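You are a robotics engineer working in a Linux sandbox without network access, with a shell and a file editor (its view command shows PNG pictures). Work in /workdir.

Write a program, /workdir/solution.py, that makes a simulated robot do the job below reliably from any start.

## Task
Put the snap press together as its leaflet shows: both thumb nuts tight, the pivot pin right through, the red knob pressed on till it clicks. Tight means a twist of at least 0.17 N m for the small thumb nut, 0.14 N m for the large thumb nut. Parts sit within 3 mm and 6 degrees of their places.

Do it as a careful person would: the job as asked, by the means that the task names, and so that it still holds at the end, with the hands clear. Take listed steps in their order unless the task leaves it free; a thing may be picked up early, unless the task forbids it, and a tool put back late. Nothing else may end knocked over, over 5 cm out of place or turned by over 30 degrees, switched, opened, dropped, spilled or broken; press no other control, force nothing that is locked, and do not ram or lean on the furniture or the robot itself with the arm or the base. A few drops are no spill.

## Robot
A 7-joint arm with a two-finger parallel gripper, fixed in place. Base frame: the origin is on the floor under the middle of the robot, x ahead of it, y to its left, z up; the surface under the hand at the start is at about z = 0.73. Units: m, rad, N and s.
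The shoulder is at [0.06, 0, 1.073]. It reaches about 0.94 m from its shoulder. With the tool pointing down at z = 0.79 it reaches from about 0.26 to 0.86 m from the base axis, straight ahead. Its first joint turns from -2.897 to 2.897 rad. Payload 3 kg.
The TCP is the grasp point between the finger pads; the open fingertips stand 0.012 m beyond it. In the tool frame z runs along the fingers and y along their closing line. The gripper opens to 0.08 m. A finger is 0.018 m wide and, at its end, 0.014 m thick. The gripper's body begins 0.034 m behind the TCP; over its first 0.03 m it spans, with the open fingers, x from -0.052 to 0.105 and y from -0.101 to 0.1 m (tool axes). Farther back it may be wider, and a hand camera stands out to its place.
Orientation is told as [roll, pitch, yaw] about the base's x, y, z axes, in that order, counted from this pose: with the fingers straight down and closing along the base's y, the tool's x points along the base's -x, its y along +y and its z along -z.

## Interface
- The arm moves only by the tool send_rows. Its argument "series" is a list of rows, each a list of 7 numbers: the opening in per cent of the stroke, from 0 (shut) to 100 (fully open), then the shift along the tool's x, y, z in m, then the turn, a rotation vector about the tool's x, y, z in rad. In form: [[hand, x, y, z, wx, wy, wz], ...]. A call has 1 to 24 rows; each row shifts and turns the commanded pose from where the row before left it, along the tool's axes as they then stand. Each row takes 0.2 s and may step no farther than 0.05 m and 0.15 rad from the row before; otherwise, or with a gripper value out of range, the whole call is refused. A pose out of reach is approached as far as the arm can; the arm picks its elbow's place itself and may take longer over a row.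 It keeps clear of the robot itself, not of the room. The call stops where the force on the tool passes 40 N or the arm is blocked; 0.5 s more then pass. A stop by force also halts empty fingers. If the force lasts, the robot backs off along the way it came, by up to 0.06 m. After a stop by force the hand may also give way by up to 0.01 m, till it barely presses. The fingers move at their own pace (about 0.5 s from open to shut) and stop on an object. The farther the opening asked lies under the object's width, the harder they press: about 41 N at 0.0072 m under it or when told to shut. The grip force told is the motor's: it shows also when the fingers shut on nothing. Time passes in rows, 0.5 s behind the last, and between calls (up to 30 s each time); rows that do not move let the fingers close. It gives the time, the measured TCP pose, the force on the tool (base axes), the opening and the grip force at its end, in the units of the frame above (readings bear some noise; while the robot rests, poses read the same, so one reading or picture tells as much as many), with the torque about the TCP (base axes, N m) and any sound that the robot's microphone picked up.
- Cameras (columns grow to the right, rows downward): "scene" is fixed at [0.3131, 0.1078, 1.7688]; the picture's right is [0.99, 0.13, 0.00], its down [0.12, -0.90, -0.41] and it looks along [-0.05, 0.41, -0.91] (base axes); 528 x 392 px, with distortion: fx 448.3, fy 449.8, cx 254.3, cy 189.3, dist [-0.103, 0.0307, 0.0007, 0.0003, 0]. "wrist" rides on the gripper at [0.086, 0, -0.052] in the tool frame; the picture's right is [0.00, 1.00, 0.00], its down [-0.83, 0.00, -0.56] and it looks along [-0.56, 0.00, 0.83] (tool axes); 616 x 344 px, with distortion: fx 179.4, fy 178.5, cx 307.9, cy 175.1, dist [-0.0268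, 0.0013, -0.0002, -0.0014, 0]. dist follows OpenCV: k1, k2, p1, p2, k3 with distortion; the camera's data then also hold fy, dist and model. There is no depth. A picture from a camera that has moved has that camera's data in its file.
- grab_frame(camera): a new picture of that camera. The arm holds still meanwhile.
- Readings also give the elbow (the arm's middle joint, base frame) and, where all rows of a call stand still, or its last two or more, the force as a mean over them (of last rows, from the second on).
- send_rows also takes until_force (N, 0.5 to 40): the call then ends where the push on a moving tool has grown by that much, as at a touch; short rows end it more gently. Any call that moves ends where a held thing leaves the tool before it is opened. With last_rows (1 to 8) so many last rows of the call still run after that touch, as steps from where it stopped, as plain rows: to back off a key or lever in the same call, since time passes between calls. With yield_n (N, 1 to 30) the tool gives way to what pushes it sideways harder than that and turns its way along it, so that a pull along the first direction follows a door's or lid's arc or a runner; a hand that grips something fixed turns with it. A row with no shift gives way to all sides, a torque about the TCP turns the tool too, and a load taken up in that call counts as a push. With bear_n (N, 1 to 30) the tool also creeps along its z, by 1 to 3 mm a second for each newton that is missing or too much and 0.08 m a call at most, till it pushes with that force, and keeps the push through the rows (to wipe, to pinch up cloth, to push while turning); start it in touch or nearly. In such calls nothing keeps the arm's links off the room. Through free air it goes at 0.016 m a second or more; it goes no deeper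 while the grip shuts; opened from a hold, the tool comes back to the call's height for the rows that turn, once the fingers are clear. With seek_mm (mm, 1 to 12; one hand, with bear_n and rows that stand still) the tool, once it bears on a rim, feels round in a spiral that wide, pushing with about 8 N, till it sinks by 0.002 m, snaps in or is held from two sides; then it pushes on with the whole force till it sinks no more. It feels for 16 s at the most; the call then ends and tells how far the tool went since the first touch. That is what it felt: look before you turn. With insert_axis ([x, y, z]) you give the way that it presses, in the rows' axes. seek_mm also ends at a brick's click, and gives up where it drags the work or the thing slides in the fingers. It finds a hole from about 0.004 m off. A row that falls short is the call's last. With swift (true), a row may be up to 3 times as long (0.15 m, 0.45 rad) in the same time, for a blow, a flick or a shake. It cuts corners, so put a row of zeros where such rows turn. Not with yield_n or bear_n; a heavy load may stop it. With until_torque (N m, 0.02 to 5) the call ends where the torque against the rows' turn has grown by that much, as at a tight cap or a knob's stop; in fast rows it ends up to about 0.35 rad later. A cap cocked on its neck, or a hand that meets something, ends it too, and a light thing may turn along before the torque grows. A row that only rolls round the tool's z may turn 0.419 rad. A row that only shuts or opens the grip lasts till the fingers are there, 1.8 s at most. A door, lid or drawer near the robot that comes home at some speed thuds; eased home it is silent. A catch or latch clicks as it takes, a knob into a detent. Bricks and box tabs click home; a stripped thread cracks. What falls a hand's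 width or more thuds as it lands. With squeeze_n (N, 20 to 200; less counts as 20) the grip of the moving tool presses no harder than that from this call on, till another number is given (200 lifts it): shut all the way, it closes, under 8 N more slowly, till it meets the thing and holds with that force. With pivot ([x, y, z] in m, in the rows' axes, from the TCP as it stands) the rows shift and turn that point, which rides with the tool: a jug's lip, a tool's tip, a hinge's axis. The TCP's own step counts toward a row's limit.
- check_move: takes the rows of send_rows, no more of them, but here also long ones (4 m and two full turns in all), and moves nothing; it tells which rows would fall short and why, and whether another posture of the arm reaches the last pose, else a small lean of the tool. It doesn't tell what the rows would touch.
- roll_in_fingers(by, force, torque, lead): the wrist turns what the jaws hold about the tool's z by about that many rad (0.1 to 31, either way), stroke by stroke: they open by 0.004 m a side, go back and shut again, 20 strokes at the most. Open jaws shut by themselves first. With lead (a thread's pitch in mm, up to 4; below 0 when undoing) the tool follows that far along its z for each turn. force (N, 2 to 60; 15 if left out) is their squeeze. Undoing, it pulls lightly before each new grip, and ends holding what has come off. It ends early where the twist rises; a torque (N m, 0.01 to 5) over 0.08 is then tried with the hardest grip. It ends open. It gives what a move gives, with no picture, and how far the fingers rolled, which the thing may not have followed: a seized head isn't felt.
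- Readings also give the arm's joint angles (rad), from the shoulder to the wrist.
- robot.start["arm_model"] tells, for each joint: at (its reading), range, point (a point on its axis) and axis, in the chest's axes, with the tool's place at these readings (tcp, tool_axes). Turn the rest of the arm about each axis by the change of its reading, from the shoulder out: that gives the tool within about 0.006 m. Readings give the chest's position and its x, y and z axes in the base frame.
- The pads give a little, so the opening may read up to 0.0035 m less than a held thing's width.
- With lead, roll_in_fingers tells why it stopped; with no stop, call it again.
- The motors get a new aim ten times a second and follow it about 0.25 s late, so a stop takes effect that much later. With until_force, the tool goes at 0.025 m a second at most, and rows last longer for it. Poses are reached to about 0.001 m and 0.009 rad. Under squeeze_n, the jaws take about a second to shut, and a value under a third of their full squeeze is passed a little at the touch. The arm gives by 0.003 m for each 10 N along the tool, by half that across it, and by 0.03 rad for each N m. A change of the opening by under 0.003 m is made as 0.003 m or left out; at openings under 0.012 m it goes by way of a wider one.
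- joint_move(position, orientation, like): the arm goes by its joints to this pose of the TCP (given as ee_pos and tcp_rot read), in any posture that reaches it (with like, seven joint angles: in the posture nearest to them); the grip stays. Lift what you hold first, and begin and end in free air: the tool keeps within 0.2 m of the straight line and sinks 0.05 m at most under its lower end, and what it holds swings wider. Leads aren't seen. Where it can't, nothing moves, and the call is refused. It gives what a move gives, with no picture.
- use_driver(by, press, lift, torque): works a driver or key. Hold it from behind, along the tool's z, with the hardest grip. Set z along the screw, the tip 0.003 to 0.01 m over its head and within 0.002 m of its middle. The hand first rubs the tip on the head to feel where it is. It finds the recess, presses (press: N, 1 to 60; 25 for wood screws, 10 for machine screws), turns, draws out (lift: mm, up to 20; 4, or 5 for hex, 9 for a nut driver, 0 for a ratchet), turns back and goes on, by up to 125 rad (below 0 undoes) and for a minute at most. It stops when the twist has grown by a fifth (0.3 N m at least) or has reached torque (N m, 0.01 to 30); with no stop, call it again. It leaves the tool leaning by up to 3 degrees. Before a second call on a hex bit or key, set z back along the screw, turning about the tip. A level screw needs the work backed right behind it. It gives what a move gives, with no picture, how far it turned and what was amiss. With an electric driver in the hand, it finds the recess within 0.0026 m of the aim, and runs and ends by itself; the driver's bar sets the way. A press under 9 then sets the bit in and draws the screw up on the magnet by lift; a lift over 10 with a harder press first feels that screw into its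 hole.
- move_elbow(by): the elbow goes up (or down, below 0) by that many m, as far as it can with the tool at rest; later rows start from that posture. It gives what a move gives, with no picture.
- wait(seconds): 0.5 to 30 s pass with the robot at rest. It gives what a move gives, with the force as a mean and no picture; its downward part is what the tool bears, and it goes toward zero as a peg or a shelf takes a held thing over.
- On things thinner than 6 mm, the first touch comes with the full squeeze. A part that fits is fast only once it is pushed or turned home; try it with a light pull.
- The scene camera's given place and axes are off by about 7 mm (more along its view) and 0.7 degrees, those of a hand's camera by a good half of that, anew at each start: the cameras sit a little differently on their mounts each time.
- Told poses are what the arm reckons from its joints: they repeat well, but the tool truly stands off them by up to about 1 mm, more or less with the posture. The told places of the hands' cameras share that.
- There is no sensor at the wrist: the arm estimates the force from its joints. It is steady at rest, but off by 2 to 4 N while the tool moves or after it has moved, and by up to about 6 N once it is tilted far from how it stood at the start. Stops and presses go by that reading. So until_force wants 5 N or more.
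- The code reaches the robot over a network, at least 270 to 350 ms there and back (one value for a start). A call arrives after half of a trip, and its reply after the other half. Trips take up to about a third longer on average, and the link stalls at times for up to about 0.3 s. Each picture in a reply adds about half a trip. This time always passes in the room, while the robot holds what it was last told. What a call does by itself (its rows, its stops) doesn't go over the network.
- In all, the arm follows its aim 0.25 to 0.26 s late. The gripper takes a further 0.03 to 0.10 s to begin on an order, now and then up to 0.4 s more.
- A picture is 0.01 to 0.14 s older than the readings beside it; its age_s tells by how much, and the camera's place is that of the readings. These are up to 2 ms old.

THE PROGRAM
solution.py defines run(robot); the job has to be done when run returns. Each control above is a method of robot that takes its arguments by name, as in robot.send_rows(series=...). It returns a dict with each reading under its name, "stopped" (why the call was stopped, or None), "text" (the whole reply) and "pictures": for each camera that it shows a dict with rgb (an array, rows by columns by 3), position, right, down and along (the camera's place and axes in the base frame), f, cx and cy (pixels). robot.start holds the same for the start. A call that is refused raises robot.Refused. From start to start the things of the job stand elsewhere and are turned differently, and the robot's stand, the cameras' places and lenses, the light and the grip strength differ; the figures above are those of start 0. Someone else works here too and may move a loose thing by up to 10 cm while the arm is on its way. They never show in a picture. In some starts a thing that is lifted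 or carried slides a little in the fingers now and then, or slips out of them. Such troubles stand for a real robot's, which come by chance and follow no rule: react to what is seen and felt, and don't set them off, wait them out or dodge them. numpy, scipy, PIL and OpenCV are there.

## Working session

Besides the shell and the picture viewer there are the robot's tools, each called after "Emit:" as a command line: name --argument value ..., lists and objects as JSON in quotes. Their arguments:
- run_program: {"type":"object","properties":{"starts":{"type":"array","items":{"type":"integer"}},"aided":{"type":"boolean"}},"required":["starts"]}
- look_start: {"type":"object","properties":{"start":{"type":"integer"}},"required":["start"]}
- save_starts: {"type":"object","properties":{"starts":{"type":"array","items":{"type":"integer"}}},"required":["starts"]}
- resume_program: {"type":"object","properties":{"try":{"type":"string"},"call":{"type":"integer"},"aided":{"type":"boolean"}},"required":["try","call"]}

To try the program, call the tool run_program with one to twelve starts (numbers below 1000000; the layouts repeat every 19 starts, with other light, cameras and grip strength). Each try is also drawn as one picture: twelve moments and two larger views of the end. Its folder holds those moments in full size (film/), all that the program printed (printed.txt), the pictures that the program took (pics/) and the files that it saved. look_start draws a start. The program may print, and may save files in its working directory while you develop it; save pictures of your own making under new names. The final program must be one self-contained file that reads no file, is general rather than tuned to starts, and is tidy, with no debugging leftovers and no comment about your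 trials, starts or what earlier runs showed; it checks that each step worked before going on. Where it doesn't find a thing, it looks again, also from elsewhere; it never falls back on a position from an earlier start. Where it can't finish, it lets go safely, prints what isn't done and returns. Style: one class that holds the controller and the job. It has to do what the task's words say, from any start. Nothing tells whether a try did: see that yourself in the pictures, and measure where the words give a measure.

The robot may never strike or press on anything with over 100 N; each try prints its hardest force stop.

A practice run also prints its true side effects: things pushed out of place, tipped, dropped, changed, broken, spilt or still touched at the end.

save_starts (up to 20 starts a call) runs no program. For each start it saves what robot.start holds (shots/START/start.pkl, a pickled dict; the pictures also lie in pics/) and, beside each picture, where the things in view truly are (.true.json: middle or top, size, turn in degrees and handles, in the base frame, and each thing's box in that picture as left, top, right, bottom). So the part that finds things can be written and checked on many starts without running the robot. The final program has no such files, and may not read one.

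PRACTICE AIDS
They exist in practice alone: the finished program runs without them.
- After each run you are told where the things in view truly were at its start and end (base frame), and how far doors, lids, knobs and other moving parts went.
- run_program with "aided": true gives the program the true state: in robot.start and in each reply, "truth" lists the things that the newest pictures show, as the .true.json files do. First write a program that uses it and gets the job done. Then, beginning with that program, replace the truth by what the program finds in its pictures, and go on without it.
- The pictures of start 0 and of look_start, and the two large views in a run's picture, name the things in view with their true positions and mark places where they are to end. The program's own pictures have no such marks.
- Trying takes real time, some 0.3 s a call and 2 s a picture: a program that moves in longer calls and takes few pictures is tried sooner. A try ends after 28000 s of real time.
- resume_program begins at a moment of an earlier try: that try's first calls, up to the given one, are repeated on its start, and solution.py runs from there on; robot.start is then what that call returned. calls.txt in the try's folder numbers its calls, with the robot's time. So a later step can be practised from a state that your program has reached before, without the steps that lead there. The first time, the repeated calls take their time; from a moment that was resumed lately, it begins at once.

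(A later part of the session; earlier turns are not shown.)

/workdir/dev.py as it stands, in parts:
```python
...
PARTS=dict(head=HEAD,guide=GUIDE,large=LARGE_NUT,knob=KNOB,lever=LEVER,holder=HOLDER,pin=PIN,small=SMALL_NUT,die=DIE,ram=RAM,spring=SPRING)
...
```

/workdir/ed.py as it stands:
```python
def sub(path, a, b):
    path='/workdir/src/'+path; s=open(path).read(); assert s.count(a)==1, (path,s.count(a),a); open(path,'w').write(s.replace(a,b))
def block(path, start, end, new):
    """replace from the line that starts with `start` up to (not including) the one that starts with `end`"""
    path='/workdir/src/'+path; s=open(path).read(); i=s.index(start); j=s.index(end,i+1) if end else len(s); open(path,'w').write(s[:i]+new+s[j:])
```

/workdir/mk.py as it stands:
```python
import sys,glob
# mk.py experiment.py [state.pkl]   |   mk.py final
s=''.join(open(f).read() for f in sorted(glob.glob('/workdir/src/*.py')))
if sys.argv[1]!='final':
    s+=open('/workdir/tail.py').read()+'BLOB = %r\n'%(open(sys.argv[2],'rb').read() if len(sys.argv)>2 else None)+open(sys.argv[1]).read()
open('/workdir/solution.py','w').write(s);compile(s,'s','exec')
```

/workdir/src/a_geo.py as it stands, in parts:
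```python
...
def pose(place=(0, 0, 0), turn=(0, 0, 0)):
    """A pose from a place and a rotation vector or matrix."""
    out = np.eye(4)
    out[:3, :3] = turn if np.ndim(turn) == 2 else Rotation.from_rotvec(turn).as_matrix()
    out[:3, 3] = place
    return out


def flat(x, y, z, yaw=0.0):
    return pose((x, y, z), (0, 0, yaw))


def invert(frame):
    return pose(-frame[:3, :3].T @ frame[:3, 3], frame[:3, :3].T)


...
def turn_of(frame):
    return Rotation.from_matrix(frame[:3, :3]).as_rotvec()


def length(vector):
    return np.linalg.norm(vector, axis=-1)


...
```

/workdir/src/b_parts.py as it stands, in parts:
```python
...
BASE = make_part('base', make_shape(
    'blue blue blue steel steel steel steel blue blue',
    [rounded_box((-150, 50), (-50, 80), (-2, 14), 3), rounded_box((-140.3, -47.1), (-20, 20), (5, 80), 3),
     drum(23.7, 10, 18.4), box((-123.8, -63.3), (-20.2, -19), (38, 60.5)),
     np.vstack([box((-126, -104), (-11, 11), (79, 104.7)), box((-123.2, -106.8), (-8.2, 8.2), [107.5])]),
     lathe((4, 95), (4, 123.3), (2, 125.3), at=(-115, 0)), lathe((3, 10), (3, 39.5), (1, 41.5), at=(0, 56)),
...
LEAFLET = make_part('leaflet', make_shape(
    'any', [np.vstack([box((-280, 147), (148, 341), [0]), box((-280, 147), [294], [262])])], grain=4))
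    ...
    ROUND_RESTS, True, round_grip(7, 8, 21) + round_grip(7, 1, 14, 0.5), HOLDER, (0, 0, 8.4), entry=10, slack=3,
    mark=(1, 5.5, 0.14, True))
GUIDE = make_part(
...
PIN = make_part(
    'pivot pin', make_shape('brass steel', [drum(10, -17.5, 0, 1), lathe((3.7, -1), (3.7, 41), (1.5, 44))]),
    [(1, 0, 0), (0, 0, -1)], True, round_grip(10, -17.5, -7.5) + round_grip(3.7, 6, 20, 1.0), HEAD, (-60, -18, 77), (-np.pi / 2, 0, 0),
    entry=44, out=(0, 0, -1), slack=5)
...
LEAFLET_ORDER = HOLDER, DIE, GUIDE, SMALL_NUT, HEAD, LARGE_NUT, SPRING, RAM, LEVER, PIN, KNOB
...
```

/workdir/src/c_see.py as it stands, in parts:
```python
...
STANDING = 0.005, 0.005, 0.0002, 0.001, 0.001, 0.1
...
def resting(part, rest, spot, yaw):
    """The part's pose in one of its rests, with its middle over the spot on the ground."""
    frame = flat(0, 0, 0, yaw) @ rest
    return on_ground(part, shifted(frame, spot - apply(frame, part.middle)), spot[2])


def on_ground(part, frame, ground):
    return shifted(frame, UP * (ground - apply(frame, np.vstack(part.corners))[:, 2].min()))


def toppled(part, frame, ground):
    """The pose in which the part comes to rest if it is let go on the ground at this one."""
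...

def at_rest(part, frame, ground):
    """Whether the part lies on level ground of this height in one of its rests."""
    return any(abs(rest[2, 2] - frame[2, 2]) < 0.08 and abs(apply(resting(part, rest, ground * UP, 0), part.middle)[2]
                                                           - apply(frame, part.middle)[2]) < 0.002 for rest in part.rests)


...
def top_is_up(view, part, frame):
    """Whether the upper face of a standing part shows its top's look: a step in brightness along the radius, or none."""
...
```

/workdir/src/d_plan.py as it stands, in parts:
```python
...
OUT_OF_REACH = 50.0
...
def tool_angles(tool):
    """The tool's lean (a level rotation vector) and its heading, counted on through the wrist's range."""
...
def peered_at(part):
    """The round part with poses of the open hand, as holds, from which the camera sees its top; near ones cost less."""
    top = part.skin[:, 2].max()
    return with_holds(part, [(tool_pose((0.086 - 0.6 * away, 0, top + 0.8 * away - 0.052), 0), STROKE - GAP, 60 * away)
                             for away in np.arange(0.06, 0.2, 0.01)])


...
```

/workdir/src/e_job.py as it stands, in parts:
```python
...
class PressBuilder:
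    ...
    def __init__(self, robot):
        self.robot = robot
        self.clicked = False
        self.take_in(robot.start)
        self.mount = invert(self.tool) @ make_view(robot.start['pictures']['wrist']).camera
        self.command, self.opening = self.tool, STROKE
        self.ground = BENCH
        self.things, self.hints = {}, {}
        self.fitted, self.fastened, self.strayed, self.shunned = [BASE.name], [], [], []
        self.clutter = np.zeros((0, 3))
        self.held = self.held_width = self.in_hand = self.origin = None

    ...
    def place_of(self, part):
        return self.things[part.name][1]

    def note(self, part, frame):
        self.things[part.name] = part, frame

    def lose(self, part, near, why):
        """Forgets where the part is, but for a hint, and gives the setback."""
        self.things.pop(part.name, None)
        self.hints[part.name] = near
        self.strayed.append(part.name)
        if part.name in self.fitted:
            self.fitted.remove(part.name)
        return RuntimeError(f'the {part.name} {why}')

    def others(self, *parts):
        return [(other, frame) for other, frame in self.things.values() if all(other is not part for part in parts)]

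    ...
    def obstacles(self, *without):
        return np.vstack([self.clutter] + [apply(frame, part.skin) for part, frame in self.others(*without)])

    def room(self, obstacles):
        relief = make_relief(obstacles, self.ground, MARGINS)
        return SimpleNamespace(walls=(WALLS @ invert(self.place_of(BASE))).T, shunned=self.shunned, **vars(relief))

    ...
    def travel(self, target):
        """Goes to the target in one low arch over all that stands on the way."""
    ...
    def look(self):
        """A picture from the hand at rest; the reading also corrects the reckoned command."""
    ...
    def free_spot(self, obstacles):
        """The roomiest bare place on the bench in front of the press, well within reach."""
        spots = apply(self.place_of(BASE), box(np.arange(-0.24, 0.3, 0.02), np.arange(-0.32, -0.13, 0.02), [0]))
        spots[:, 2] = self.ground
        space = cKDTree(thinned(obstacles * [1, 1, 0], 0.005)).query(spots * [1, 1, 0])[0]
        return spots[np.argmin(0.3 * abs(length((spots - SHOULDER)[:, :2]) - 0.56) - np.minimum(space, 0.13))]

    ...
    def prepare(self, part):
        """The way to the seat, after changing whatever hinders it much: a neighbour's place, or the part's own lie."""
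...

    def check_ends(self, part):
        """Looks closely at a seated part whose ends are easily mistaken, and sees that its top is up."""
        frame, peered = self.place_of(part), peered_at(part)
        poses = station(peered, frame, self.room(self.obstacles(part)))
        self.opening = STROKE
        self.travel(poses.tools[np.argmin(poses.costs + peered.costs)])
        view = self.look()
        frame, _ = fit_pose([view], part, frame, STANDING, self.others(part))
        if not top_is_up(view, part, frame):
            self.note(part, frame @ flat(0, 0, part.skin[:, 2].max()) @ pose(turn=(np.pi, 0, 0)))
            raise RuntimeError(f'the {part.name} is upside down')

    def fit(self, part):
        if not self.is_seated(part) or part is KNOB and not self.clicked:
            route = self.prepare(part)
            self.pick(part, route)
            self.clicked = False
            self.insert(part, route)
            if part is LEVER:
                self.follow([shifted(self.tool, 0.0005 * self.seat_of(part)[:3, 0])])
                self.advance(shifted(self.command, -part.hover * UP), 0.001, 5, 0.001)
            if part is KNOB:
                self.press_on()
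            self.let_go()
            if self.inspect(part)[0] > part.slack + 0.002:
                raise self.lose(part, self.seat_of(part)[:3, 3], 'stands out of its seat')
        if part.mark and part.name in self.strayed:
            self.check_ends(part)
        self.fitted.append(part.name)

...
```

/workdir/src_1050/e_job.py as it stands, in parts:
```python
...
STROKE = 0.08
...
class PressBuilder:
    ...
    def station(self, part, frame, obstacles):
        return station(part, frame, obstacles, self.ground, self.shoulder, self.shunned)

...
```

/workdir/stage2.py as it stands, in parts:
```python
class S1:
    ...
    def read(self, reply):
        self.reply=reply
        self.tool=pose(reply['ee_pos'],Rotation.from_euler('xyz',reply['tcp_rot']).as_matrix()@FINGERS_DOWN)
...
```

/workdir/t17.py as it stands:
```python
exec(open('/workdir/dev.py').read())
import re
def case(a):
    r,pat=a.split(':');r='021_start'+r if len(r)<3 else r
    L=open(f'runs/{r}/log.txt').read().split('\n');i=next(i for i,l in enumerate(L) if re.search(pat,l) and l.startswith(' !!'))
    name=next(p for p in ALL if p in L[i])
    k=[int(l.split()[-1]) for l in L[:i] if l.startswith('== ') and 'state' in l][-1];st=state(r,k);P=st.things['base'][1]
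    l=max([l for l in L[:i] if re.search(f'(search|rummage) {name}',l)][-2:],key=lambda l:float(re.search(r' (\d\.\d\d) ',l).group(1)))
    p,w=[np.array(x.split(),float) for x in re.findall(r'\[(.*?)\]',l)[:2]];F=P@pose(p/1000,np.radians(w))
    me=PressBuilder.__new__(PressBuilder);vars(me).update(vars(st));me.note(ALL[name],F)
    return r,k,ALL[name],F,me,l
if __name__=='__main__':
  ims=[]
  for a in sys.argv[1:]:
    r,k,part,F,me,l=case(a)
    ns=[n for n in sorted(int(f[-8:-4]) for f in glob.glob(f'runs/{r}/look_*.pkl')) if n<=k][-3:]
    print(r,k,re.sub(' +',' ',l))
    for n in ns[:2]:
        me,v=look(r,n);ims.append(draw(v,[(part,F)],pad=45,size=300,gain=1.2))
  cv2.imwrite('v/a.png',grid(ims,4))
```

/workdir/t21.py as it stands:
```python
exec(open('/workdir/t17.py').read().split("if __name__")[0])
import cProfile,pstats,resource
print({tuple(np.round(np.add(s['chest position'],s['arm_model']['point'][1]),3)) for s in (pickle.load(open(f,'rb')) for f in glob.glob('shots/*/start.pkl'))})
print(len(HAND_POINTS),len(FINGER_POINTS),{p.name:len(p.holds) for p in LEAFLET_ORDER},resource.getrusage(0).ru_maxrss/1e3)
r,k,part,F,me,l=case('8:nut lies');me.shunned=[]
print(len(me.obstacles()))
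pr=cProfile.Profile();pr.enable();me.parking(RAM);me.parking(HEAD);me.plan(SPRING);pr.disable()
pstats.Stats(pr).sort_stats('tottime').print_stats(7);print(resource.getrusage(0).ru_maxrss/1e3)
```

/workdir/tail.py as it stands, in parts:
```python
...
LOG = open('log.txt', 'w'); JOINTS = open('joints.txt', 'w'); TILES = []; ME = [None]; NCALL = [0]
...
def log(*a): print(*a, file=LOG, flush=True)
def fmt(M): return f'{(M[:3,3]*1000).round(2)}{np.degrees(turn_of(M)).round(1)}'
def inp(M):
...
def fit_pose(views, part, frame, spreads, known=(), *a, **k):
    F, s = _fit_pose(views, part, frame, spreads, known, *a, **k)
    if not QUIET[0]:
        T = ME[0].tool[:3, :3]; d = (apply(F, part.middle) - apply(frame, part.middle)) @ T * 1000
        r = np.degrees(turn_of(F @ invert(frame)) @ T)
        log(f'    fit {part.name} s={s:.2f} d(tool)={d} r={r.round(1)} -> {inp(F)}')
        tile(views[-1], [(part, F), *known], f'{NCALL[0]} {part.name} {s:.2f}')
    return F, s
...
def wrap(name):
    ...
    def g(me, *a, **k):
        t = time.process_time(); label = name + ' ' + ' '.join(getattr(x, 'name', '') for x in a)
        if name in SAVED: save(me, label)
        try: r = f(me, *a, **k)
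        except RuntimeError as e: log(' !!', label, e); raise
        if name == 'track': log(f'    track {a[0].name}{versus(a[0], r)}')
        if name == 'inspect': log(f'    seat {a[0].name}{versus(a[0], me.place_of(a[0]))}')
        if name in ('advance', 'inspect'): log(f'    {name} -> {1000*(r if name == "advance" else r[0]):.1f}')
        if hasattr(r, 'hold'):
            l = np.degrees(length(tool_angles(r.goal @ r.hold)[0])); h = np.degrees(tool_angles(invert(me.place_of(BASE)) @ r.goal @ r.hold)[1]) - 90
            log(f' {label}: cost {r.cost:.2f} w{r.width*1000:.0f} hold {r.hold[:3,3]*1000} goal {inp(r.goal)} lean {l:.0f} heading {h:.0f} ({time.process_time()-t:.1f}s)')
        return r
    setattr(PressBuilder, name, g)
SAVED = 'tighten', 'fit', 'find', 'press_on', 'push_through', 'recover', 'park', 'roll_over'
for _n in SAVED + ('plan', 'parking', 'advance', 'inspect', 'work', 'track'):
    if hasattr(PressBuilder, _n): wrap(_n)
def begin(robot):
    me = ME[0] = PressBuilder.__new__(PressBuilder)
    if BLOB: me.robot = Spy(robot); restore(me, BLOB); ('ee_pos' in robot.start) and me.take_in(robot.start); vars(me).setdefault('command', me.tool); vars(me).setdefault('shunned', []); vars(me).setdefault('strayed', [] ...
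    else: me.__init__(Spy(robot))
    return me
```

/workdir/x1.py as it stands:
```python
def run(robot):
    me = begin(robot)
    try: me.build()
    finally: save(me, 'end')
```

View /workdir/v/a.png

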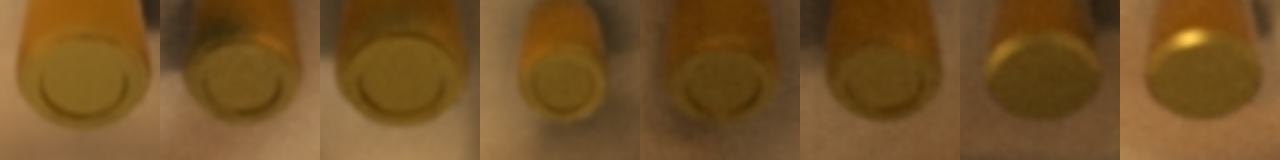

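```bash
cd /workdir && python3 - <<'E'
exec(open('ed.py').read())
sub('b_parts.py',"mark=(1, 5.5, 0.14, True)","mark=(1, 5.5, 0.115, True)")
block('e_job.py',"    def check_ends(","    def fit(",'''    def check_ends(self, part):
        """Looks closely which end is up, if a standing part with like ends has been lost; tells whether all is as thought."""
        frame = self.place_of(part)
        if not part.mark or part.name not in self.strayed or abs(frame[2, 2]) < 0.99:
            return True
        upright, peered = frame if frame[2, 2] > 0 else turned_over(part, frame), peered_at(part)
        poses = station(peered, upright, self.room(self.obstacles(part)))
        if poses.costs.min() >= OUT_OF_REACH:
            return True
        self.opening = STROKE
        self.travel(poses.tools[np.argmin(poses.costs + peered.costs)])
        view = self.look()
        upright, support = fit_pose([view], part, upright, STANDING, self.others(part))
        if support < 0.4:
            raise self.lose(part, frame[:3, 3], 'is not where it was')
        self.strayed.remove(part.name)
        self.note(part, upright if top_is_up(view, part, upright) else turned_over(part, upright))
        return self.place_of(part)[2, 2] * frame[2, 2] > 0

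''')
sub('e_job.py',"""    def fit(self, part):
""","""    def fit(self, part):
        self.check_ends(part)
""")
sub('e_job.py',"""        if part.mark and part.name in self.strayed:
            self.check_ends(part)
""","""            if not self.check_ends(part):
                raise RuntimeError(f'the {part.name} is upside down')
""")
sub('e_job.py',"self.strayed.append(part.name)","self.strayed.add(part.name)")
sub('e_job.py',"self.fitted, self.fastened, self.strayed, self.shunned = [BASE.name], [], [], []","self.fitted, self.fastened, self.shunned, self.strayed = [BASE.name], [], [], set()")
sub('c_see.py',"def at_rest(",'''def turned_over(part, frame):
    """The pose of a round part with its main body in the same place, but end for end."""
    middle = part.corners[0].mean(0)
    return frame @ pose(middle, (np.pi, 0, 0)) @ pose(-middle)


def at_rest(''')
s=open('tail.py').read().replace("setdefault('strayed', [])","setdefault('strayed', set())").replace("'advance', 'inspect', 'work', 'track')","'advance', 'inspect', 'work', 'track', 'check_ends')").replace("'park', 'roll_over'","'park', 'roll_over', 'fetch'")
s=s.replace("        if name == 'track':","        if name == 'check_ends' and not r: log(f'== ENDS {a[0].name} turned')\n        if name == 'track':")
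s=s.replace("def fmt(M)","def print(*a, **k): __import__('builtins').print(*a, **{'file': LOG, 'flush': True, **k})\ndef fmt(M)")
open('tail.py','w').write(s)
E
cat > t15.py <<'E'
exec(open('dev.py').read())
# can the planner bring each part to its seat from each stable rest?
run=sys.argv[1]
import re
L=open(f'runs/{run}/log.txt').read()
ns=sorted(int(f[-8:-4]) for f in glob.glob(f'runs/{run}/look_*.pkl'))
rng=np.random.default_rng(1)
def simulate(me,part):
        out=[];t=time.time()
        def lean(F,r): return round(np.degrees(length(tool_angles(F@r.hold)[0])))
        def park(p,r):
            g=toppled(p,on_ground(p,r.goal,me.ground),me.ground)
            out.append(f'park {p.name[:9]} {r.cost:.1f} ({lean(me.place_of(p),r)},{lean(r.goal,r)}) tip{np.degrees(length(turn_of(invert(g)@r.goal))):.0f} z{g[2,2]:.1f}');me.note(p,g)
        def roll(p,r):
            out.append(f'roll {r.cost:.1f} ({lean(me.place_of(p),r)},{lean(r.goal,r)})');me.note(p,toppled(p,r.goal,me.ground))
        def pick(p,r,leeway): out.append(f'FETCH {r.cost:.1f} w{r.width*1000:.0f} ({lean(me.place_of(p),r)},{lean(r.goal,r)})');me.pending=(p,toppled(p,r.goal,me.ground))
        me.park,me.roll_over,me.pick,me.set_down,me.find=park,roll,pick,lambda g:0,lambda p:me.note(*me.pending)
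        try: r=me.prepare(part);out.append(f'direct {r.cost:.1f} ({lean(me.place_of(part),r)},{lean(r.goal,r)})')
        except RuntimeError as e: out.append(str(e))
        return '; '.join(out)+f' {time.time()-t:.0f}s'
if __name__=='__main__':
  for part in ([PARTS[k] for k in sys.argv[2:]] or LEAFLET_ORDER):
    k=int(re.findall(rf'== fit {part.name} state (\d+)',L)[0])
    rests=list(part.rests[1:])
    if part is PIN: rests=part.rests
    for rest in rests:
        me,_=look(run,[n for n in ns if n>k][0]);me.shunned=[];me.strayed=set()
        spot=me.free_spot(me.obstacles(part));F=resting(part,rest,spot,rng.uniform(0,6.28));me.note(part,F)
        print(part.name,(-rest[2,:3]).round(1),simulate(me,part),flush=True)
E
(python3 t15.py 017_start21 > o1.txt 2>&1 &) ; cat > t25.py <<'E'
exec(open('t17.py').read().split("if __name__")[0]);sys.argv=['','017_start21']
exec(open('t15.py').read().split("if __name__")[0].split('\n',1)[1])
for a in ("3:cannot get","10:cannot get","4:cannot get","5:cannot get","6:ram lies","6:pin lies","8:nut lies"):
    r,k,part,F,me,l=case(a);me.shunned=[];me.strayed=set();P=me.place_of(BASE)
    if r in ('021_start3','021_start10'): me.note(LEAFLET,P@(flat(.125,.004,0,.054) if r[-1]=='3' else flat(.083,.012,0,-.01)))
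    print(a,part.name,fmt(invert(P)@F),simulate(me,part),flush=True)
E
python3 t25.py; sleep 100; cat o1.txt
```

```text
3:cannot get press head [-242.2    73.88   17.19][ -27.3   90.6 -121. ] FETCH 5.6 w40 (10,10); roll 5.0 (45,27); direct 0.1 (5,5) 14s
10:cannot get press head [-121.09   88.14   16.73][-87.7  19.2   3.8] FETCH 5.1 w30 (30,30); roll 3.3 (30,42); direct 0.0 (0,0) 19s
4:cannot get lower die [ -1.09 116.61   3.99][-54.9  82.1 -94.7] FETCH 5.8 w25 (30,30); park lower die 14.6 (6,5) tip0 z0.0; park lower die 9.0 (25,55) tip10 z1.0; direct 0.7 (0,0) 22s
5:cannot get hem guide [ 38.37 145.75  19.29][ 59.7  83.1 -81.3] FETCH 0.8 w11 (0,0); park hem guide 20.3 (33,65) tip10 z0.0; park hem guide 7.3 (35,50) tip5 z1.0; direct 1.0 (5,5) 21s
6:ram lies press ram [11.52 29.44 49.82][-67.9 107.   49.4] FETCH 2.3 w20 (0,0); direct 6.8 (41,45) 13s
6:pin lies pivot pin [218.31 -33.75   9.78][-116.4   20.6  116.3] FETCH 2.0 w20 (0,0); direct 2.1 (5,5) 3s
8:nut lies small thumb nut [-47.41  33.87   9.24][ 1.  -0.8  4.8] the small thumb nut lies where the hand cannot get at it 4s
die holder [ 1. -0. -0.] park die holde 9.7 (5,5) tip0 z0.0; direct 7.1 (55,35) 9s
die holder [ 0. -0.  1.] park press ram 0.4 (5,5) tip0 z1.0; park die holde 14.2 (55,30) tip5 z0.0; direct 6.8 (60,30) 14s
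lower die [ 1. -0. -0.] park lower die 9.9 (50,30) tip10 z1.0; direct 1.3 (10,10) 7s
lower die [ 0. -0.  1.] park lower die 21.3 (30,50) tip10 z0.0; park lower die 9.7 (25,55) tip10 z1.0; direct 1.3 (10,10) 16s
hem guide [-0. -1. -0.] park hem guide 8.0 (60,25) tip5 z1.0; direct 1.5 (10,10) 9s
hem guide [0.  0.4 0.9] park large thu 1.9 (20,20) tip0 z1.0; park hem guide 21.7 (57,40) tip15 z0.0; park hem guide 7.8 (60,25) tip5 z1.0; direct 1.4 (10,10) 26s
hem guide [ 1.   0.3 -0. ] park hem guide 17.8 (63,40) tip5 z0.0; park hem guide 7.8 (60,25) tip5 z1.0; direct 1.5 (10,10) 17s
hem guide [-1.   0.3 -0. ] park hem guide 18.7 (33,65) tip10 z0.0; park hem guide 7.8 (60,25) tip5 z1.0; direct 1.5 (10,10) 20s
small thumb nut [ 1. -0. -0.] park small thu 9.5 (25,55) tip10 z1.0; direct 1.3 (15,15) 4s
small thumb nut [ 0. -0.  1.] park small thu 16.9 (25,55) tip10 z0.0; direct 9.7 (60,30) 7s
press head [ 0.  1. -0.] park press hea 4.2 (10,10) tip0 z0.0; roll 3.2 (35,37); direct 0.1 (5,5) 12s
press head [-0. -1. -0.] roll 3.4 (40,32); direct 0.1 (5,5) 0s
large thumb nut [ 1. -0. -0.] park large thu 7.9 (15,15) tip0 z0.0; direct 6.7 (60,30) 5s
large thumb nut [ 0. -0.  1.] park large thu 13.4 (25,60) tip5 z0.0; direct 6.7 (30,60) 5s
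return spring [ 1. -0. -0.] direct 5.7 (45,45) 1s
press ram [ 1.  -0.  -0.1] park press ram 6.6 (9,9) tip0 z0.1; direct 5.4 (51,35) 12s
press ram [ 0. -0.  1.] park press ram 12.4 (40,49) tip5 z0.1; direct 5.4 (51,35) 13s
press lever [ 0.  1. -0.] roll 5.1 (20,52); direct 0.1 (5,3) 0s
press lever [-0. -1. -0.] park press lev 5.7 (5,5) tip0 z0.0; roll 5.0 (20,52); direct 0.2 (5,7) 6s
pivot pin [ 1. -0. -0.] direct 2.1 (5,5) 0s
pivot pin [-0. -0. -1.] park pivot pin 9.1 (35,50) tip5 z0.0; direct 2.2 (5,5) 1s
palm knob [ 1. -0. -0.] direct 6.2 (40,51) 0s
palm knob [ 0. -0.  1.] park palm knob 12.6 (25,60) tip5 z0.0; direct 5.1 (45,46) 1s
palm knob [ 1.  -0.  -0.3] direct 3.5 (39,34) 0s
```

```bash
cd /workdir && python3 t21.py 2>&1 | tail -14 | cut -c1-150; rm -rf src_1400; cp -r src src_1400; python3 mk.py x1.py
```

```text
   Ordered by: internal time
   List reduced from 142 to 7 due to restriction <7>

   ncalls  tottime  percall  cumtime  percall filename:lineno(function)
      503    2.135    0.004    2.919    0.006 /workdir/src/d_plan.py:73(arm_clouds)
     2515    1.567    0.001    1.567    0.001 {method 'take' of 'numpy.ndarray' objects}
     1006    0.909    0.001    3.696    0.004 /workdir/src/d_plan.py:97(headroom)
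      104    0.831    0.008    8.057    0.077 /workdir/src/d_plan.py:105(station)
     3018    0.752    0.000    1.088    0.000 /workdir/src/d_plan.py:100(<genexpr>)
    15526    0.302    0.000    0.302    0.000 {method 'reduce' of 'numpy.ufunc' objects}


133.436
```

Emit:
run_program --starts '[29,30,31,32,33,34,35,36,37,38]'

```text
start 29: the program ran to its end; ended at 1246 s after 574 calls; force stops 0; side effects: none; picture: runs/024_start29/film.png
truly, at the start (base frame, m): die holder middle [0.331, 0.63, 0.74], turned -85.0 degrees; lower die middle [0.467, 0.373, 0.741], turned 61.0 degrees; hem guide middle [0.22, 0.667, 0.743], turned 137.0 degrees; press head middle [0.33, 0.733, 0.774], turned -39.0 degrees; return spring middle [0.459, 0.706, 0.743], turned 9.0 degrees; press ram middle [0.756, 0.308, 0.772], turned 167.0 degrees; press lever middle [0.53, 0.261, 0.745], turned -131.0 degrees; pivot pin middle [0.762, 0.406, 0.76], turned -26.0 degrees; small thumb nut middle [0.43, 0.404, 0.739], turned 148.0 degrees; large thumb nut middle [0.361, 0.308, 0.739], turned -27.0 degrees; palm knob middle [0.604, 0.431, 0.743], turned 90.0 degrees; cone holder middle [0.739, 0.088, 0.75], turned -45.0 degrees
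truly, at the end (base frame, m): die holder middle [0.523, 0.503, 0.754], turned -70.0 degrees; lower die middle [0.523, 0.503, 0.764], turned 63.0 degrees; press head middle [0.481, 0.545, 0.854], turned -45.0 degrees; return spring middle [0.525, 0.503, 0.85], turned 70.0 degrees; press ram middle [0.524, 0.503, 0.833], turned -117.0 degrees; press lever middle [0.536, 0.492, 0.89], turned -44.0 degrees; pivot pin middle [0.478, 0.54, 0.886], turned -45.0 degrees; small thumb nut middle [0.563, 0.542, 0.765], turned 126.0 degrees; large thumb nut middle [0.442, 0.583, 0.847], turned 2.0 degrees; palm knob middle [0.589, 0.441, 0.906], turned 88.0 degrees; tool stand middle [0.739, 0.417, 0.753], turned -26.0 degrees; snap press leaflet middle [0.716, 0.669, 0.863], turned -46.0 degrees; cone seat middle [0.808, 0.225, 0.735], turned -45.0 degrees; cone seat middle [0.871, 0.288, 0.735], turned -45.0 degrees

start 30: the program ran to its end; ended at 1054 s after 476 calls; force stops 2, the hardest at 40 N; side effects: none; picture: runs/024_start30/film.png
truly, at the start (base frame, m): die holder middle [0.176, 0.515, 0.74], turned 80.0 degrees; lower die middle [0.41, 0.508, 0.741], turned 61.0 degrees; hem guide middle [0.161, 0.654, 0.743], turned -103.0 degrees; press head middle [0.402, 0.667, 0.774], turned -103.0 degrees; return spring middle [0.533, 0.331, 0.743], turned 150.0 degrees; press ram middle [0.751, 0.421, 0.772], turned 82.0 degrees; press lever middle [0.682, 0.208, 0.745], turned 136.0 degrees; pivot pin middle [0.672, 0.327, 0.76], turned -33.0 degrees; small thumb nut middle [0.398, 0.456, 0.739], turned 62.0 degrees; large thumb nut middle [0.472, 0.394, 0.739], turned -169.0 degrees; palm knob middle [0.415, 0.269, 0.743],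 turned 7.0 degrees; tool stand middle [0.65, 0.342, 0.753], turned -33.0 degrees; cone holder middle [0.774, 0.053, 0.75], turned -45.0 degrees
truly, at the end (base frame, m): die holder middle [0.559, 0.467, 0.754], turned -60.0 degrees; hem guide middle [0.595, 0.503, 0.757], turned -45.0 degrees; press head middle [0.516, 0.509, 0.855], turned -45.0 degrees; return spring middle [0.56, 0.467, 0.85], turned -151.0 degrees; press ram middle [0.559, 0.467, 0.833], turned 159.0 degrees; press lever middle [0.572, 0.456, 0.889], turned -44.0 degrees; pivot pin middle [0.514, 0.504, 0.887], turned -44.0 degrees; small thumb nut middle [0.598, 0.506, 0.765], turned 113.0 degrees; large thumb nut middle [0.477, 0.548, 0.847], turned -124.0 degrees; palm knob middle [0.625, 0.405, 0.904], turned 54.0 degrees; tool stand middle [0.65, 0.342, 0.753], turned -33.0 degrees; snap press leaflet middle [0.667, 0.69, 0.863], turned -42.0 degrees; cone seat middle [0.843, 0.189, 0.735], turned -45.0 degrees; cone seat middle [0.907, 0.253, 0.735], turned -45.0 degrees

start 31: the program ran to its end; ended at 1227 s after 563 calls; force stops 1, the hardest at 40 N; side effects: none; picture: runs/024_start31/film.png
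truly, at the start (base frame, m): die holder middle [0.525, 0.031, 0.74], turned 118.0 degrees; lower die middle [0.509, 0.224, 0.741], turned -57.0 degrees; hem guide middle [0.497, 0.114, 0.743], turned -83.0 degrees; press head middle [0.692, 0.258, 0.774], turned -69.0 degrees; return spring middle [0.582, 0.048, 0.743], turned -129.0 degrees; press ram middle [0.579, -0.197, 0.772], turned 53.0 degrees; press lever middle [0.503, -0.277, 0.745], turned 176.0 degrees; pivot pin middle [0.676, -0.291, 0.76], turned -107.0 degrees; small thumb nut middle [0.58, 0.166, 0.739], turned 65.0 degrees; large thumb nut middle [0.492, -0.131, 0.739], turned 29.0 degrees; palm knob middle [0.652, -0.154, 0.743], turned -1.0 degrees; cone holder middle [0.535, -0.51, 0.75], turned -90.0 degrees
truly, at the end (base frame, m): die holder middle [0.675, -0.064, 0.754], turned 57.0 degrees; hem guide middle [0.726, -0.065, 0.757], turned -89.0 degrees; press head middle [0.675, -0.005, 0.855], turned -90.0 degrees; press ram middle [0.676, -0.065, 0.833], turned 113.0 degrees; press lever middle [0.676, -0.082, 0.889], turned -90.0 degrees; pivot pin middle [0.669, -0.007, 0.887], turned -89.0 degrees; small thumb nut middle [0.731, -0.065, 0.765], turned -72.0 degrees; large thumb nut middle [0.675, 0.05, 0.847], turned 65.0 degrees; palm knob middle [0.676, -0.156, 0.905], turned -101.0 degrees; tool stand middle [0.684, -0.266, 0.753], turned -107.0 degrees; snap press leaflet middle [0.919, -0.035, 0.863], turned -94.0 degrees; cone seat middle [0.68, -0.462, 0.735], turned -90.0 degrees; cone seat middle [0.77, -0.462, 0.735], turned -90.0 degrees

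start 32: the program ran to its end; ended at 933 s after 427 calls; force stops 1, the hardest at 40 N; side effects: none; picture: runs/024_start32/film.png
truly, at the start (base frame, m): die holder middle [0.598, 0.577, 0.74], turned 157.0 degrees; lower die middle [0.335, 0.489, 0.741], turned 154.0 degrees; hem guide middle [0.307, 0.358, 0.743], turned 30.0 degrees; press head middle [0.438, 0.59, 0.774], turned 19.0 degrees; return spring middle [0.487, 0.213, 0.743], turned 55.0 degrees; press ram middle [0.863, 0.278, 0.772], turned -89.0 degrees; press lever middle [0.671, 0.266, 0.745], turned -57.0 degrees; pivot pin middle [0.802, 0.246, 0.76], turned -39.0 degrees; small thumb nut middle [0.415, 0.361, 0.739], turned -129.0 degrees; large thumb nut middle [0.487, 0.365, 0.739], turned -41.0 degrees; palm knob middle [0.591, 0.213, 0.743], turned 3.0 degrees
truly, at the end (base frame, m): die holder middle [0.594, 0.431, 0.754], turned -67.0 degrees; lower die middle [0.595, 0.431, 0.764], turned 169.0 degrees; hem guide middle [0.629, 0.467, 0.757], turned -45.0 degrees; press head middle [0.552, 0.474, 0.855], turned -45.0 degrees; return spring middle [0.595, 0.431, 0.85], turned 11.0 degrees; press ram middle [0.595, 0.431, 0.833], turned -12.0 degrees; press lever middle [0.607, 0.421, 0.889], turned -43.0 degrees; pivot pin middle [0.549, 0.469, 0.886], turned -45.0 degrees; small thumb nut middle [0.634, 0.471, 0.765], turned -154.0 degrees; palm knob middle [0.661, 0.37, 0.905], turned 123.0 degrees; tool stand middle [0.782, 0.262, 0.753], turned -39.0 degrees; snap press leaflet middle [0.742, 0.628, 0.863], turned -45.0 degrees; cone seat middle [0.878, 0.154, 0.735], turned -45.0 degrees; cone seat middle [0.942, 0.218, 0.735], turned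 -45.0 degrees

start 33: the program ran to its end; ended at 1501 s after 521 calls; force stops 0; side effects: none; picture: runs/024_start33/film.png
truly, at the start (base frame, m): die holder middle [0.292, 0.754, 0.74], turned -48.0 degrees; lower die middle [0.456, 0.575, 0.741], turned 30.0 degrees; hem guide middle [0.339, 0.538, 0.743], turned -135.0 degrees; press head middle [0.432, 0.679, 0.774], turned -159.0 degrees; return spring middle [0.596, 0.654, 0.743], turned -152.0 degrees; press ram middle [0.76, 0.258, 0.772], turned 9.0 degrees; press lever middle [0.593, 0.313, 0.745], turned 92.0 degrees; pivot pin middle [0.733, 0.35, 0.76], turned -40.0 degrees; small thumb nut middle [0.501, 0.38, 0.739], turned -57.0 degrees; large thumb nut middle [0.448, 0.496, 0.739], turned 45.0 degrees; palm knob middle [0.672, 0.243, 0.743], turned -35.0 degrees
truly, at the end (base frame, m): die holder middle [0.63, 0.467, 0.754], turned 12.0 degrees; hem guide middle [0.665, 0.502, 0.757], turned -44.0 degrees; press head middle [0.587, 0.511, 0.854], turned -43.0 degrees; return spring middle [0.596, 0.654, 0.743], turned -152.0 degrees; press ram middle [0.76, 0.258, 0.772], turned 9.0 degrees; press lever middle [0.593, 0.313, 0.745], turned 92.0 degrees; pivot pin middle [0.733, 0.35, 0.76], turned -40.0 degrees; small thumb nut middle [0.669, 0.506, 0.765], turned 150.0 degrees; large thumb nut middle [0.548, 0.548, 0.847], turned 29.0 degrees; palm knob middle [0.672, 0.243, 0.743], turned -35.0 degrees; snap press leaflet middle [0.787, 0.645, 0.863], turned -46.0 degrees; tool stand middle [0.713, 0.367, 0.753], turned -40.0 degrees

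start 34: the program ran to its end; ended at 1066 s after 462 calls; force stops 1, the hardest at 40 N; side effects: none; picture: runs/024_start34/film.png
truly, at the start (base frame, m): die holder middle [0.232, 0.518, 0.74], turned -169.0 degrees; lower die middle [0.432, 0.736, 0.741], turned 160.0 degrees; hem guide middle [0.1, 0.591, 0.743], turned 135.0 degrees; press head middle [0.301, 0.7, 0.774], turned 107.0 degrees; return spring middle [0.713, 0.286, 0.743], turned -175.0 degrees; press ram middle [0.525, 0.35, 0.772], turned 127.0 degrees; press lever middle [0.573, 0.377, 0.745], turned -38.0 degrees; pivot pin middle [0.663, 0.411, 0.76], turned -47.0 degrees; small thumb nut middle [0.411, 0.479, 0.739], turned -42.0 degrees; large thumb nut middle [0.46, 0.384, 0.739], turned -67.0 degrees; palm knob middle [0.497, 0.271, 0.743], turned 97.0 degrees
truly, at the end (base frame, m): die holder middle [0.488, 0.538, 0.754], turned 140.0 degrees; hem guide middle [0.523, 0.573, 0.757], turned -46.0 degrees; press head middle [0.446, 0.58, 0.855], turned -45.0 degrees; return spring middle [0.488, 0.538, 0.85], turned -83.0 degrees; press ram middle [0.489, 0.538, 0.833], turned 159.0 degrees; press lever middle [0.502, 0.527, 0.889], turned -43.0 degrees; pivot pin middle [0.443, 0.575, 0.887], turned -45.0 degrees; small thumb nut middle [0.528, 0.577, 0.765], turned -123.0 degrees; large thumb nut middle [0.407, 0.619, 0.847], turned -52.0 degrees; palm knob middle [0.555, 0.476, 0.904], turned -157.0 degrees; tool stand middle [0.645, 0.429, 0.753], turned -47.0 degrees; snap press leaflet middle [0.635, 0.734, 0.863], turned -45.0 degrees; cone seat middle [0.772, 0.26, 0.735], turned -45.0 degrees; cone seat middle [0.836, 0.324, 0.735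], turned -45.0 degrees

start 35: the program ran to its end; ended at 1294 s after 577 calls; force stops 1, the hardest at 40 N; side effects: none; picture: runs/024_start35/film.png
truly, at the start (base frame, m): die holder middle [0.248, 0.508, 0.74], turned 13.0 degrees; lower die middle [0.514, 0.412, 0.741], turned 48.0 degrees; hem guide middle [0.294, 0.616, 0.743], turned 162.0 degrees; press head middle [0.158, 0.609, 0.774], turned -37.0 degrees; return spring middle [0.644, 0.475, 0.743], turned 32.0 degrees; press ram middle [0.53, 0.632, 0.772], turned 139.0 degrees; press lever middle [0.748, 0.453, 0.745], turned -43.0 degrees; pivot pin middle [0.711, 0.396, 0.76], turned -41.0 degrees; small thumb nut middle [0.405, 0.441, 0.739], turned 87.0 degrees; large thumb nut middle [0.372, 0.383, 0.739], turned -6.0 degrees; palm knob middle [0.55, 0.316, 0.743], turned -168.0 degrees
truly, at the end (base frame, m): die holder middle [0.524, 0.502, 0.754], turned -106.0 degrees; hem guide middle [0.56, 0.538, 0.757], turned -44.0 degrees; press head middle [0.481, 0.545, 0.855], turned -45.0 degrees; press ram middle [0.524, 0.502, 0.833], turned 80.0 degrees; press lever middle [0.536, 0.49, 0.889], turned -44.0 degrees; pivot pin middle [0.478, 0.539, 0.887], turned 146.0 degrees; small thumb nut middle [0.563, 0.542, 0.765], turned -85.0 degrees; large thumb nut middle [0.442, 0.583, 0.847], turned 92.0 degrees; palm knob middle [0.589, 0.439, 0.905], turned -78.0 degrees; tool stand middle [0.614, 0.358, 0.753], turned -64.0 degrees; snap press leaflet middle [0.696, 0.679, 0.863], turned -45.0 degrees; cone seat middle [0.808, 0.225, 0.735], turned -45.0 degrees

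start 36: the program ran to its end; ended at 1085 s after 485 calls; force stops 0; side effects: none; picture: runs/024_start36/film.png
truly, at the start (base frame, m): die holder middle [0.34, 0.791, 0.74], turned 27.0 degrees; lower die middle [0.439, 0.667, 0.741], turned -171.0 degrees; hem guide middle [0.315, 0.671, 0.743], turned -35.0 degrees; press head middle [0.315, 0.49, 0.774], turned 151.0 degrees; return spring middle [0.707, 0.337, 0.743], turned -49.0 degrees; press ram middle [0.621, 0.428, 0.772], turned -104.0 degrees; press lever middle [0.695, 0.493, 0.745], turned 86.0 degrees; pivot pin middle [0.846, 0.37, 0.76], turned -22.0 degrees; small thumb nut middle [0.487, 0.464, 0.739], turned 146.0 degrees; large thumb nut middle [0.469, 0.321, 0.739], turned 40.0 degrees; palm knob middle [0.458, 0.398, 0.743], turned -178.0 degrees
truly, at the end (base frame, m): hem guide middle [0.629, 0.538, 0.757], turned -46.0 degrees; press head middle [0.552, 0.545, 0.855], turned -45.0 degrees; press ram middle [0.595, 0.502, 0.833], turned -72.0 degrees; press lever middle [0.607, 0.492, 0.889], turned -44.0 degrees; pivot pin middle [0.549, 0.539, 0.887], turned -44.0 degrees; small thumb nut middle [0.634, 0.542, 0.765], turned 77.0 degrees; large thumb nut middle [0.513, 0.583, 0.847], turned 176.0 degrees; palm knob middle [0.661, 0.441, 0.904], turned -74.0 degrees; tool stand middle [0.822, 0.38, 0.753], turned -22.0 degrees; snap press leaflet middle [0.742, 0.699, 0.863], turned -45.0 degrees; cone seat middle [0.878, 0.225, 0.735], turned -45.0 degrees; cone seat middle [0.942, 0.288, 0.735], turned -45.0 degrees

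start 37: the program ran to its end; ended at 10397 s after 2496 calls; force stops 1, the hardest at 40 N; side effects: none; picture: runs/024_start37/film.png
truly, at the start (base frame, m): die holder middle [0.352, 0.738, 0.74], turned 44.0 degrees; lower die middle [0.62, 0.484, 0.741], turned -22.0 degrees; hem guide middle [0.214, 0.46, 0.743], turned 46.0 degrees; press head middle [0.123, 0.66, 0.774], turned -78.0 degrees; return spring middle [0.698, 0.263, 0.743], turned -157.0 degrees; press ram middle [0.623, 0.274, 0.772], turned -80.0 degrees; press lever middle [0.366, 0.531, 0.746], turned 6.0 degrees; pivot pin middle [0.741, 0.342, 0.76], turned -47.0 degrees; small thumb nut middle [0.335, 0.391, 0.739], turned -1.0 degrees; large thumb nut middle [0.411, 0.405, 0.739], turned -93.0 degrees; palm knob middle [0.383, 0.251, 0.743], turned -143.0 degrees
truly, at the end (base frame, m): die holder middle [0.523, 0.503, 0.754], turned 120.0 degrees; lower die middle [0.524, 0.503, 0.764], turned -82.0 degrees; hem guide middle [0.559, 0.538, 0.757], turned -46.0 degrees; press head middle [0.48, 0.546, 0.854], turned -45.0 degrees; return spring middle [0.698, 0.263, 0.743], turned -157.0 degrees; press ram middle [0.623, 0.274, 0.772], turned -80.0 degrees; press lever middle [0.366, 0.531, 0.746], turned 6.0 degrees; pivot pin middle [0.741, 0.342, 0.76], turned -47.0 degrees; small thumb nut middle [0.563, 0.542, 0.765], turned -39.0 degrees; large thumb nut middle [0.442, 0.583, 0.847], turned 13.0 degrees; palm knob middle [0.383, 0.251, 0.743], turned -143.0 degrees; snap press leaflet middle [0.707, 0.635, 0.863], turned -53.0 degrees

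start 38: the program ran to its end; ended at 1524 s after 662 calls; force stops 1, the hardest at 40 N; side effects: none; picture: runs/024_start38/film.png
truly, at the start (base frame, m): die holder middle [0.079, 0.58, 0.74], turned 83.0 degrees; lower die middle [0.151, 0.618, 0.741], turned 105.0 degrees; hem guide middle [0.327, 0.443, 0.743], turned -38.0 degrees; press head middle [0.266, 0.725, 0.774], turned 175.0 degrees; return spring middle [0.664, 0.498, 0.743], turned 62.0 degrees; press ram middle [0.481, 0.715, 0.748], turned 109.0 degrees; press lever middle [0.478, 0.345, 0.745], turned 97.0 degrees; pivot pin middle [0.665, 0.365, 0.76], turned -56.0 degrees; small thumb nut middle [0.309, 0.596, 0.739], turned -137.0 degrees; large thumb nut middle [0.367, 0.519, 0.739], turned -19.0 degrees; palm knob middle [0.577, 0.486, 0.743], turned -60.0 degrees; tool stand middle [0.651, 0.387, 0.753], turned -56.0 degrees
truly, at the end (base frame, m): die holder middle [0.488, 0.538, 0.754], turned 83.0 degrees; hem guide middle [0.523, 0.573, 0.757], turned -45.0 degrees; press head middle [0.446, 0.58, 0.855], turned -45.0 degrees; press ram middle [0.489, 0.537, 0.833], turned 125.0 degrees; press lever middle [0.501, 0.526, 0.889], turned -44.0 degrees; pivot pin middle [0.443, 0.575, 0.887], turned -45.0 degrees; small thumb nut middle [0.528, 0.577, 0.765], turned -166.0 degrees; large thumb nut middle [0.407, 0.619, 0.847], turned -107.0 degrees; palm knob middle [0.554, 0.475, 0.904], turned -15.0 degrees; tool stand middle [0.651, 0.386, 0.753], turned -56.0 degrees; snap press leaflet middle [0.627, 0.752, 0.863], turned -47.0 degrees; cone seat middle [0.772, 0.26, 0.735], turned -45.0 degrees; cone seat middle [0.836, 0.324, 0.735],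 turned -45.0 degrees
```

```bash
cd /workdir; for s in 29 30 31 32 33 34 35 36 37 38; do echo "-- $s"; grep -E '^Setback|^Not done|^The press' runs/024_start$s/log.txt | cut -c1-150 | uniq -c | head -12; done; python3 sm.py 024 'tighten' | cut -c1-260 | awk '/^---/{n=0} n++<6'
```

```text
-- 29
      1 Setback: the hem guide slipped out of the fingers
      1 Setback: the large thumb nut slipped out of the fingers
      1 The press is put together.
-- 30
      1 Setback: the small thumb nut slipped out of the fingers
      1 Setback: the way is blocked: stopped in row 13: the force on the tool passed its limit at 40 N (the readings are from after the stop); the commanded p
      1 Setback: the way is blocked: stopped in row 12: the force on the tool passed its limit at 40 N (the readings are from after the stop); the commanded p
      1 Setback: the small thumb nut is not where it was
      1 The press is put together.
-- 31
      1 Setback: the small thumb nut slipped out of the fingers
      2 Setback: the press head slipped out of the fingers
      1 Setback: the large thumb nut is not where it was
      1 Setback: the palm knob slipped out of the fingers
      1 The press is put together.
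-- 32
      1 The press is put together.
-- 33
      4 Setback: the return spring has something in the way of the fingers
     16 Setback: the return spring lies where the hand cannot get at it
      1 Not done: fit the return spring, fit the press ram, fit the press lever, fit the pivot pin, push through the pivot pin, fit the palm knob.
-- 34
      1 Setback: the die holder is not where it was
      1 The press is put together.
-- 35
      1 Setback: the die holder is not gripped as meant
      1 Setback: the large thumb nut is not where it was
      1 Setback: the press lever is not gripped as meant
      1 Setback: the pivot pin is not where it was
      1 The press is put together.
-- 36
      1 Setback: the die holder slipped out of the fingers
      1 Setback: the palm knob is not where it was
      1 The press is put together.
-- 37
     20 Setback: the large thumb nut does not get tight
      1 Not done: tighten the large thumb nut, fit the return spring, fit the press ram, fit the press lever, fit the pivot pin, push through the pivot pin, f
-- 38
      1 Setback: the return spring is not where it was
      1 Setback: the press ram is not on its seat
      1 The press is put together.
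--- 024_start29
tighten small thumb nut #179 t366: M-0.,0.11,6.12 i6.1(.85,.91) a0.3 i3.2(.86,.98) a0.4 i1.0(.88,.98) a0.6 a-0.0 t t t t t t i0.2(.83,.93) a0.7 a0.6 T T t T t t t t T T i0.1(.83,.93)
tighten large thumb nut #393 t849: M-0.11,0.14,7.57 i7.6(.80,.71) a0.1 M-0.06,0.46,5.57 i5.6(.91,.93) a0.7 i3.5(.92,.93) a0.3 i1.5(.91,.94) a0.0 a1.0 T T T T i-0.3(.86,.97)
--- 024_start30
tighten small thumb nut #199 t421: M-0.18,0.28,5.96 i6.0(.84,.99) a0.2 i3.1(.91,.98) a-0.4 i1.1(.89,.98) a0.1 a0.1 T T T T i0.3(.87,.94)
tighten large thumb nut #292 t644: M0.08,0.01,7.77 i7.8(.79,.97) a0.6 M0.2,0.22,5.37 i5.4(.92,.94) a0.5 i3.2(.90,.95) a-0.1 i1.2(.92,.94) a0.3 a0.1 t T T T T i-0.3(.76,.99)
--- 024_start31
tighten small thumb nut #159 t308: M-0.02,-0.01,6.09 i6.1(.82,.87) a0.3 i3.3(.87,.97) a-0.2 i1.4(.88,.97) a0.2 a0.5 T t t t t t i0.5(.81,.92) a0.2 a0.0 t T t T t t T T i0.4(.86,.92)
tighten large thumb nut #359 t779: M-0.11,0.33,7.53 i7.5(.84,.96) a0.3 M0.04,0.08,5.69 i5.7(.91,.93) a0.0 i3.7(.92,.94) a0.2 i1.8(.90,.93) a0.4 a-0.5 T T T T i-0.4(.80,.98)
--- 024_start32
tighten small thumb nut #118 t229: M0.05,-0.08,5.68 i5.7(.85,.90) a-0.4 i3.5(.87,.98) a0.3 i1.4(.85,.98) a0.2 a0.3 t t t t t t i1.0(.84,.95) a0.1 a-0.0 T T T T i0.2(.83,.94)
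tighten large thumb nut #248 t541: M-0.07,0.08,7.87 i7.9(.86,.97) a0.6 M0.12,0.3,5.28 i5.3(.90,.94) a0.2 i3.4(.92,.95) a0.5 i1.5(.88,.95) a0.4 a0.4 T T T T i0.1(.85,.97)
--- 024_start33
tighten small thumb nut #119 t249: M-0.02,0.01,5.88 i5.9(.69,.92) a0.0 i3.5(.80,.98) a0.3 i1.3(.77,.98) a0.5 a0.5 T T T T i0.1(.81,.96)
tighten large thumb nut #211 t473: M0.13,0.41,7.51 i7.5(.81,.97) a0.4 M-0.09,0.28,4.96 i5.0(.90,.94) a0.3 i2.9(.89,.94) a-0.0 i1.9(.84,.97) a0.4 a-0.2 T T T T i0.3(.81,.98)
--- 024_start34
tighten small thumb nut #138 t314: M-0.11,0.03,6.27 i6.3(.72,.93) a0.3 i3.2(.84,.97) a0.1 i1.4(.76,.97) a0.6 a-1.0 T t t t t t i0.6(.78,.93) a0.8 a-0.2 T T T T i0.2(.81,.95)
tighten large thumb nut #264 t606: M-0.18,-0.,6.86 i6.9(.81,.97) a-0.4 M-0.08,-0.33,4.81 i4.8(.91,.95) a0.1 i2.7(.88,.94) a-0.0 i1.6(.81,.96) a-0.4 a-0.0 t t t T T T T i0.2(.81,.98)
--- 024_start35
tighten small thumb nut #149 t309: M0.02,-0.08,6.1 i6.1(.85,.86) a0.6 i2.9(.89,.98) a0.2 i0.7(.91,.98) a-0.2 a0.7 t t t t T t i0.2(.82,.90) a0.3 a-0.4 T T t t T t t t T T i0.0(.87,.92)
tighten large thumb nut #319 t684: M0.19,-0.09,7.42 i7.4(.85,.98) a0.5 M0.13,-0.05,5.6 i5.6(.90,.95) a0.2 i3.2(.87,.96) a0.8 i1.4(.93,.95) a0.2 a0.4 T T T T i-0.0(.84,.98)
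--- 024_start36
tighten small thumb nut #177 t366: M0.,-0.02,5.98 i6.0(.82,.88) a-0.2 i3.2(.91,.98) a0.2 i1.2(.89,.98) a0.3 a0.6 T T t t T t T i0.2(.85,.89)
tighten large thumb nut #288 t641: M0.21,-0.41,7.52 i7.5(.88,.97) a-0.0 M0.27,-0.26,5.41 i5.4(.89,.94) a-0.3 i3.3(.89,.95) a-0.2 i1.4(.85,.96) a0.2 a0.1 T T T T i0.1(.88,.98)
--- 024_start37
tighten small thumb nut #123 t254: M-0.06,0.04,6.27 i6.3(.77,.90) a0.3 i3.4(.88,.98) a0.3 i1.3(.90,.98) a-0.0 a-1.3 t t t t t t i0.5(.84,.92) a-0.3 a-0.6 T T t T t t T i0.1(.83,.92)
tighten large thumb nut #261 t578: M-0.03,0.02,9.73 i9.7(.87,.96) a0.1 M-0.03,-0.07,7.89 i7.9(.90,.97) a-0.1 M0.12,-0.12,6.1 i6.1(.90,.97) a0.1 M0.18,-0.15,4.3 i4.3(.87,.96) a0.1 M0.1,-0.06,2.58 i2.6(.83,.96) a0.3 M0.02,0.,2.59 i2.6(.89,.96) a0.3 i2.2(.81,.96)
tighten large thumb nut #369 t1029: i2.5(.86,.98) a0.8 M0.08,-0.04,2.58 i2.6(.84,.97) a0.2 i2.6(.77,.97) a0.1 i2.4(.80,.96) a-0.1 i2.3(.78,.97) a0.4 M0.01,-0.,2.36 i2.4(.84,.96) a0.6 M-0.,-0.02,2.54 i2.5(.87,.96) a-0.0 M0.05,-0.,2.57 i2.6(.84,.97) a0.2 i2.4(.7
tighten large thumb nut #481 t1527: i2.6(.85,.98) a0.3 M-0.,-0.02,2.55 i2.5(.89,.96) a0.3 i2.4(.78,.96) a0.6 i2.6(.81,.95) a0.6 i2.4(.77,.95) a-0.2 i2.5(.83,.96) a0.1 M0.1,-0.03,2.48 i2.5(.88,.96) a0.2 i2.4(.77,.96) a0.7 i2.4(.81,.96) a0.2 i2.5(.78,.96) a0.4 !
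tighten large thumb nut #593 t2023: i2.4(.87,.98) a0.5 M0.05,-0.03,2.33 i2.3(.87,.96) a0.2 i2.3(.80,.96) a-0.2 M0.07,-0.02,2.32 i2.3(.87,.96) a0.2 M0.05,-0.01,2.39 i2.4(.85,.97) a0.4 i2.3(.78,.96) a0.5 M0.09,-0.06,2.41 i2.4(.80,.96) a0.2 i2.4(.79,.97) a0.4 i2.
--- 024_start38
tighten small thumb nut #153 t321: M-0.01,0.08,6.07 i6.1(.80,.87) a0.1 i3.3(.85,.98) a0.6 i1.1(.89,.98) a0.3 a-2.9 t t t t t t i1.1(.79,.92) a-0.1 a-0.6 t T T t t t t t t t t T t t i0.2(.79,.95) a0.2 a-0.1 t t t T t t i0.3(.81,.94) a0.3 a-0.2 t t T t t T t t t
tighten large thumb nut #433 t966: M-0.21,0.09,7.31 i7.3(.80,.98) a-0.1 M-0.31,0.07,5.29 i5.3(.86,.95) a-0.4 i3.3(.91,.94) a-0.2 i1.4(.91,.95) a0.5 a0.0 T T T T i0.3(.79,.99)
```

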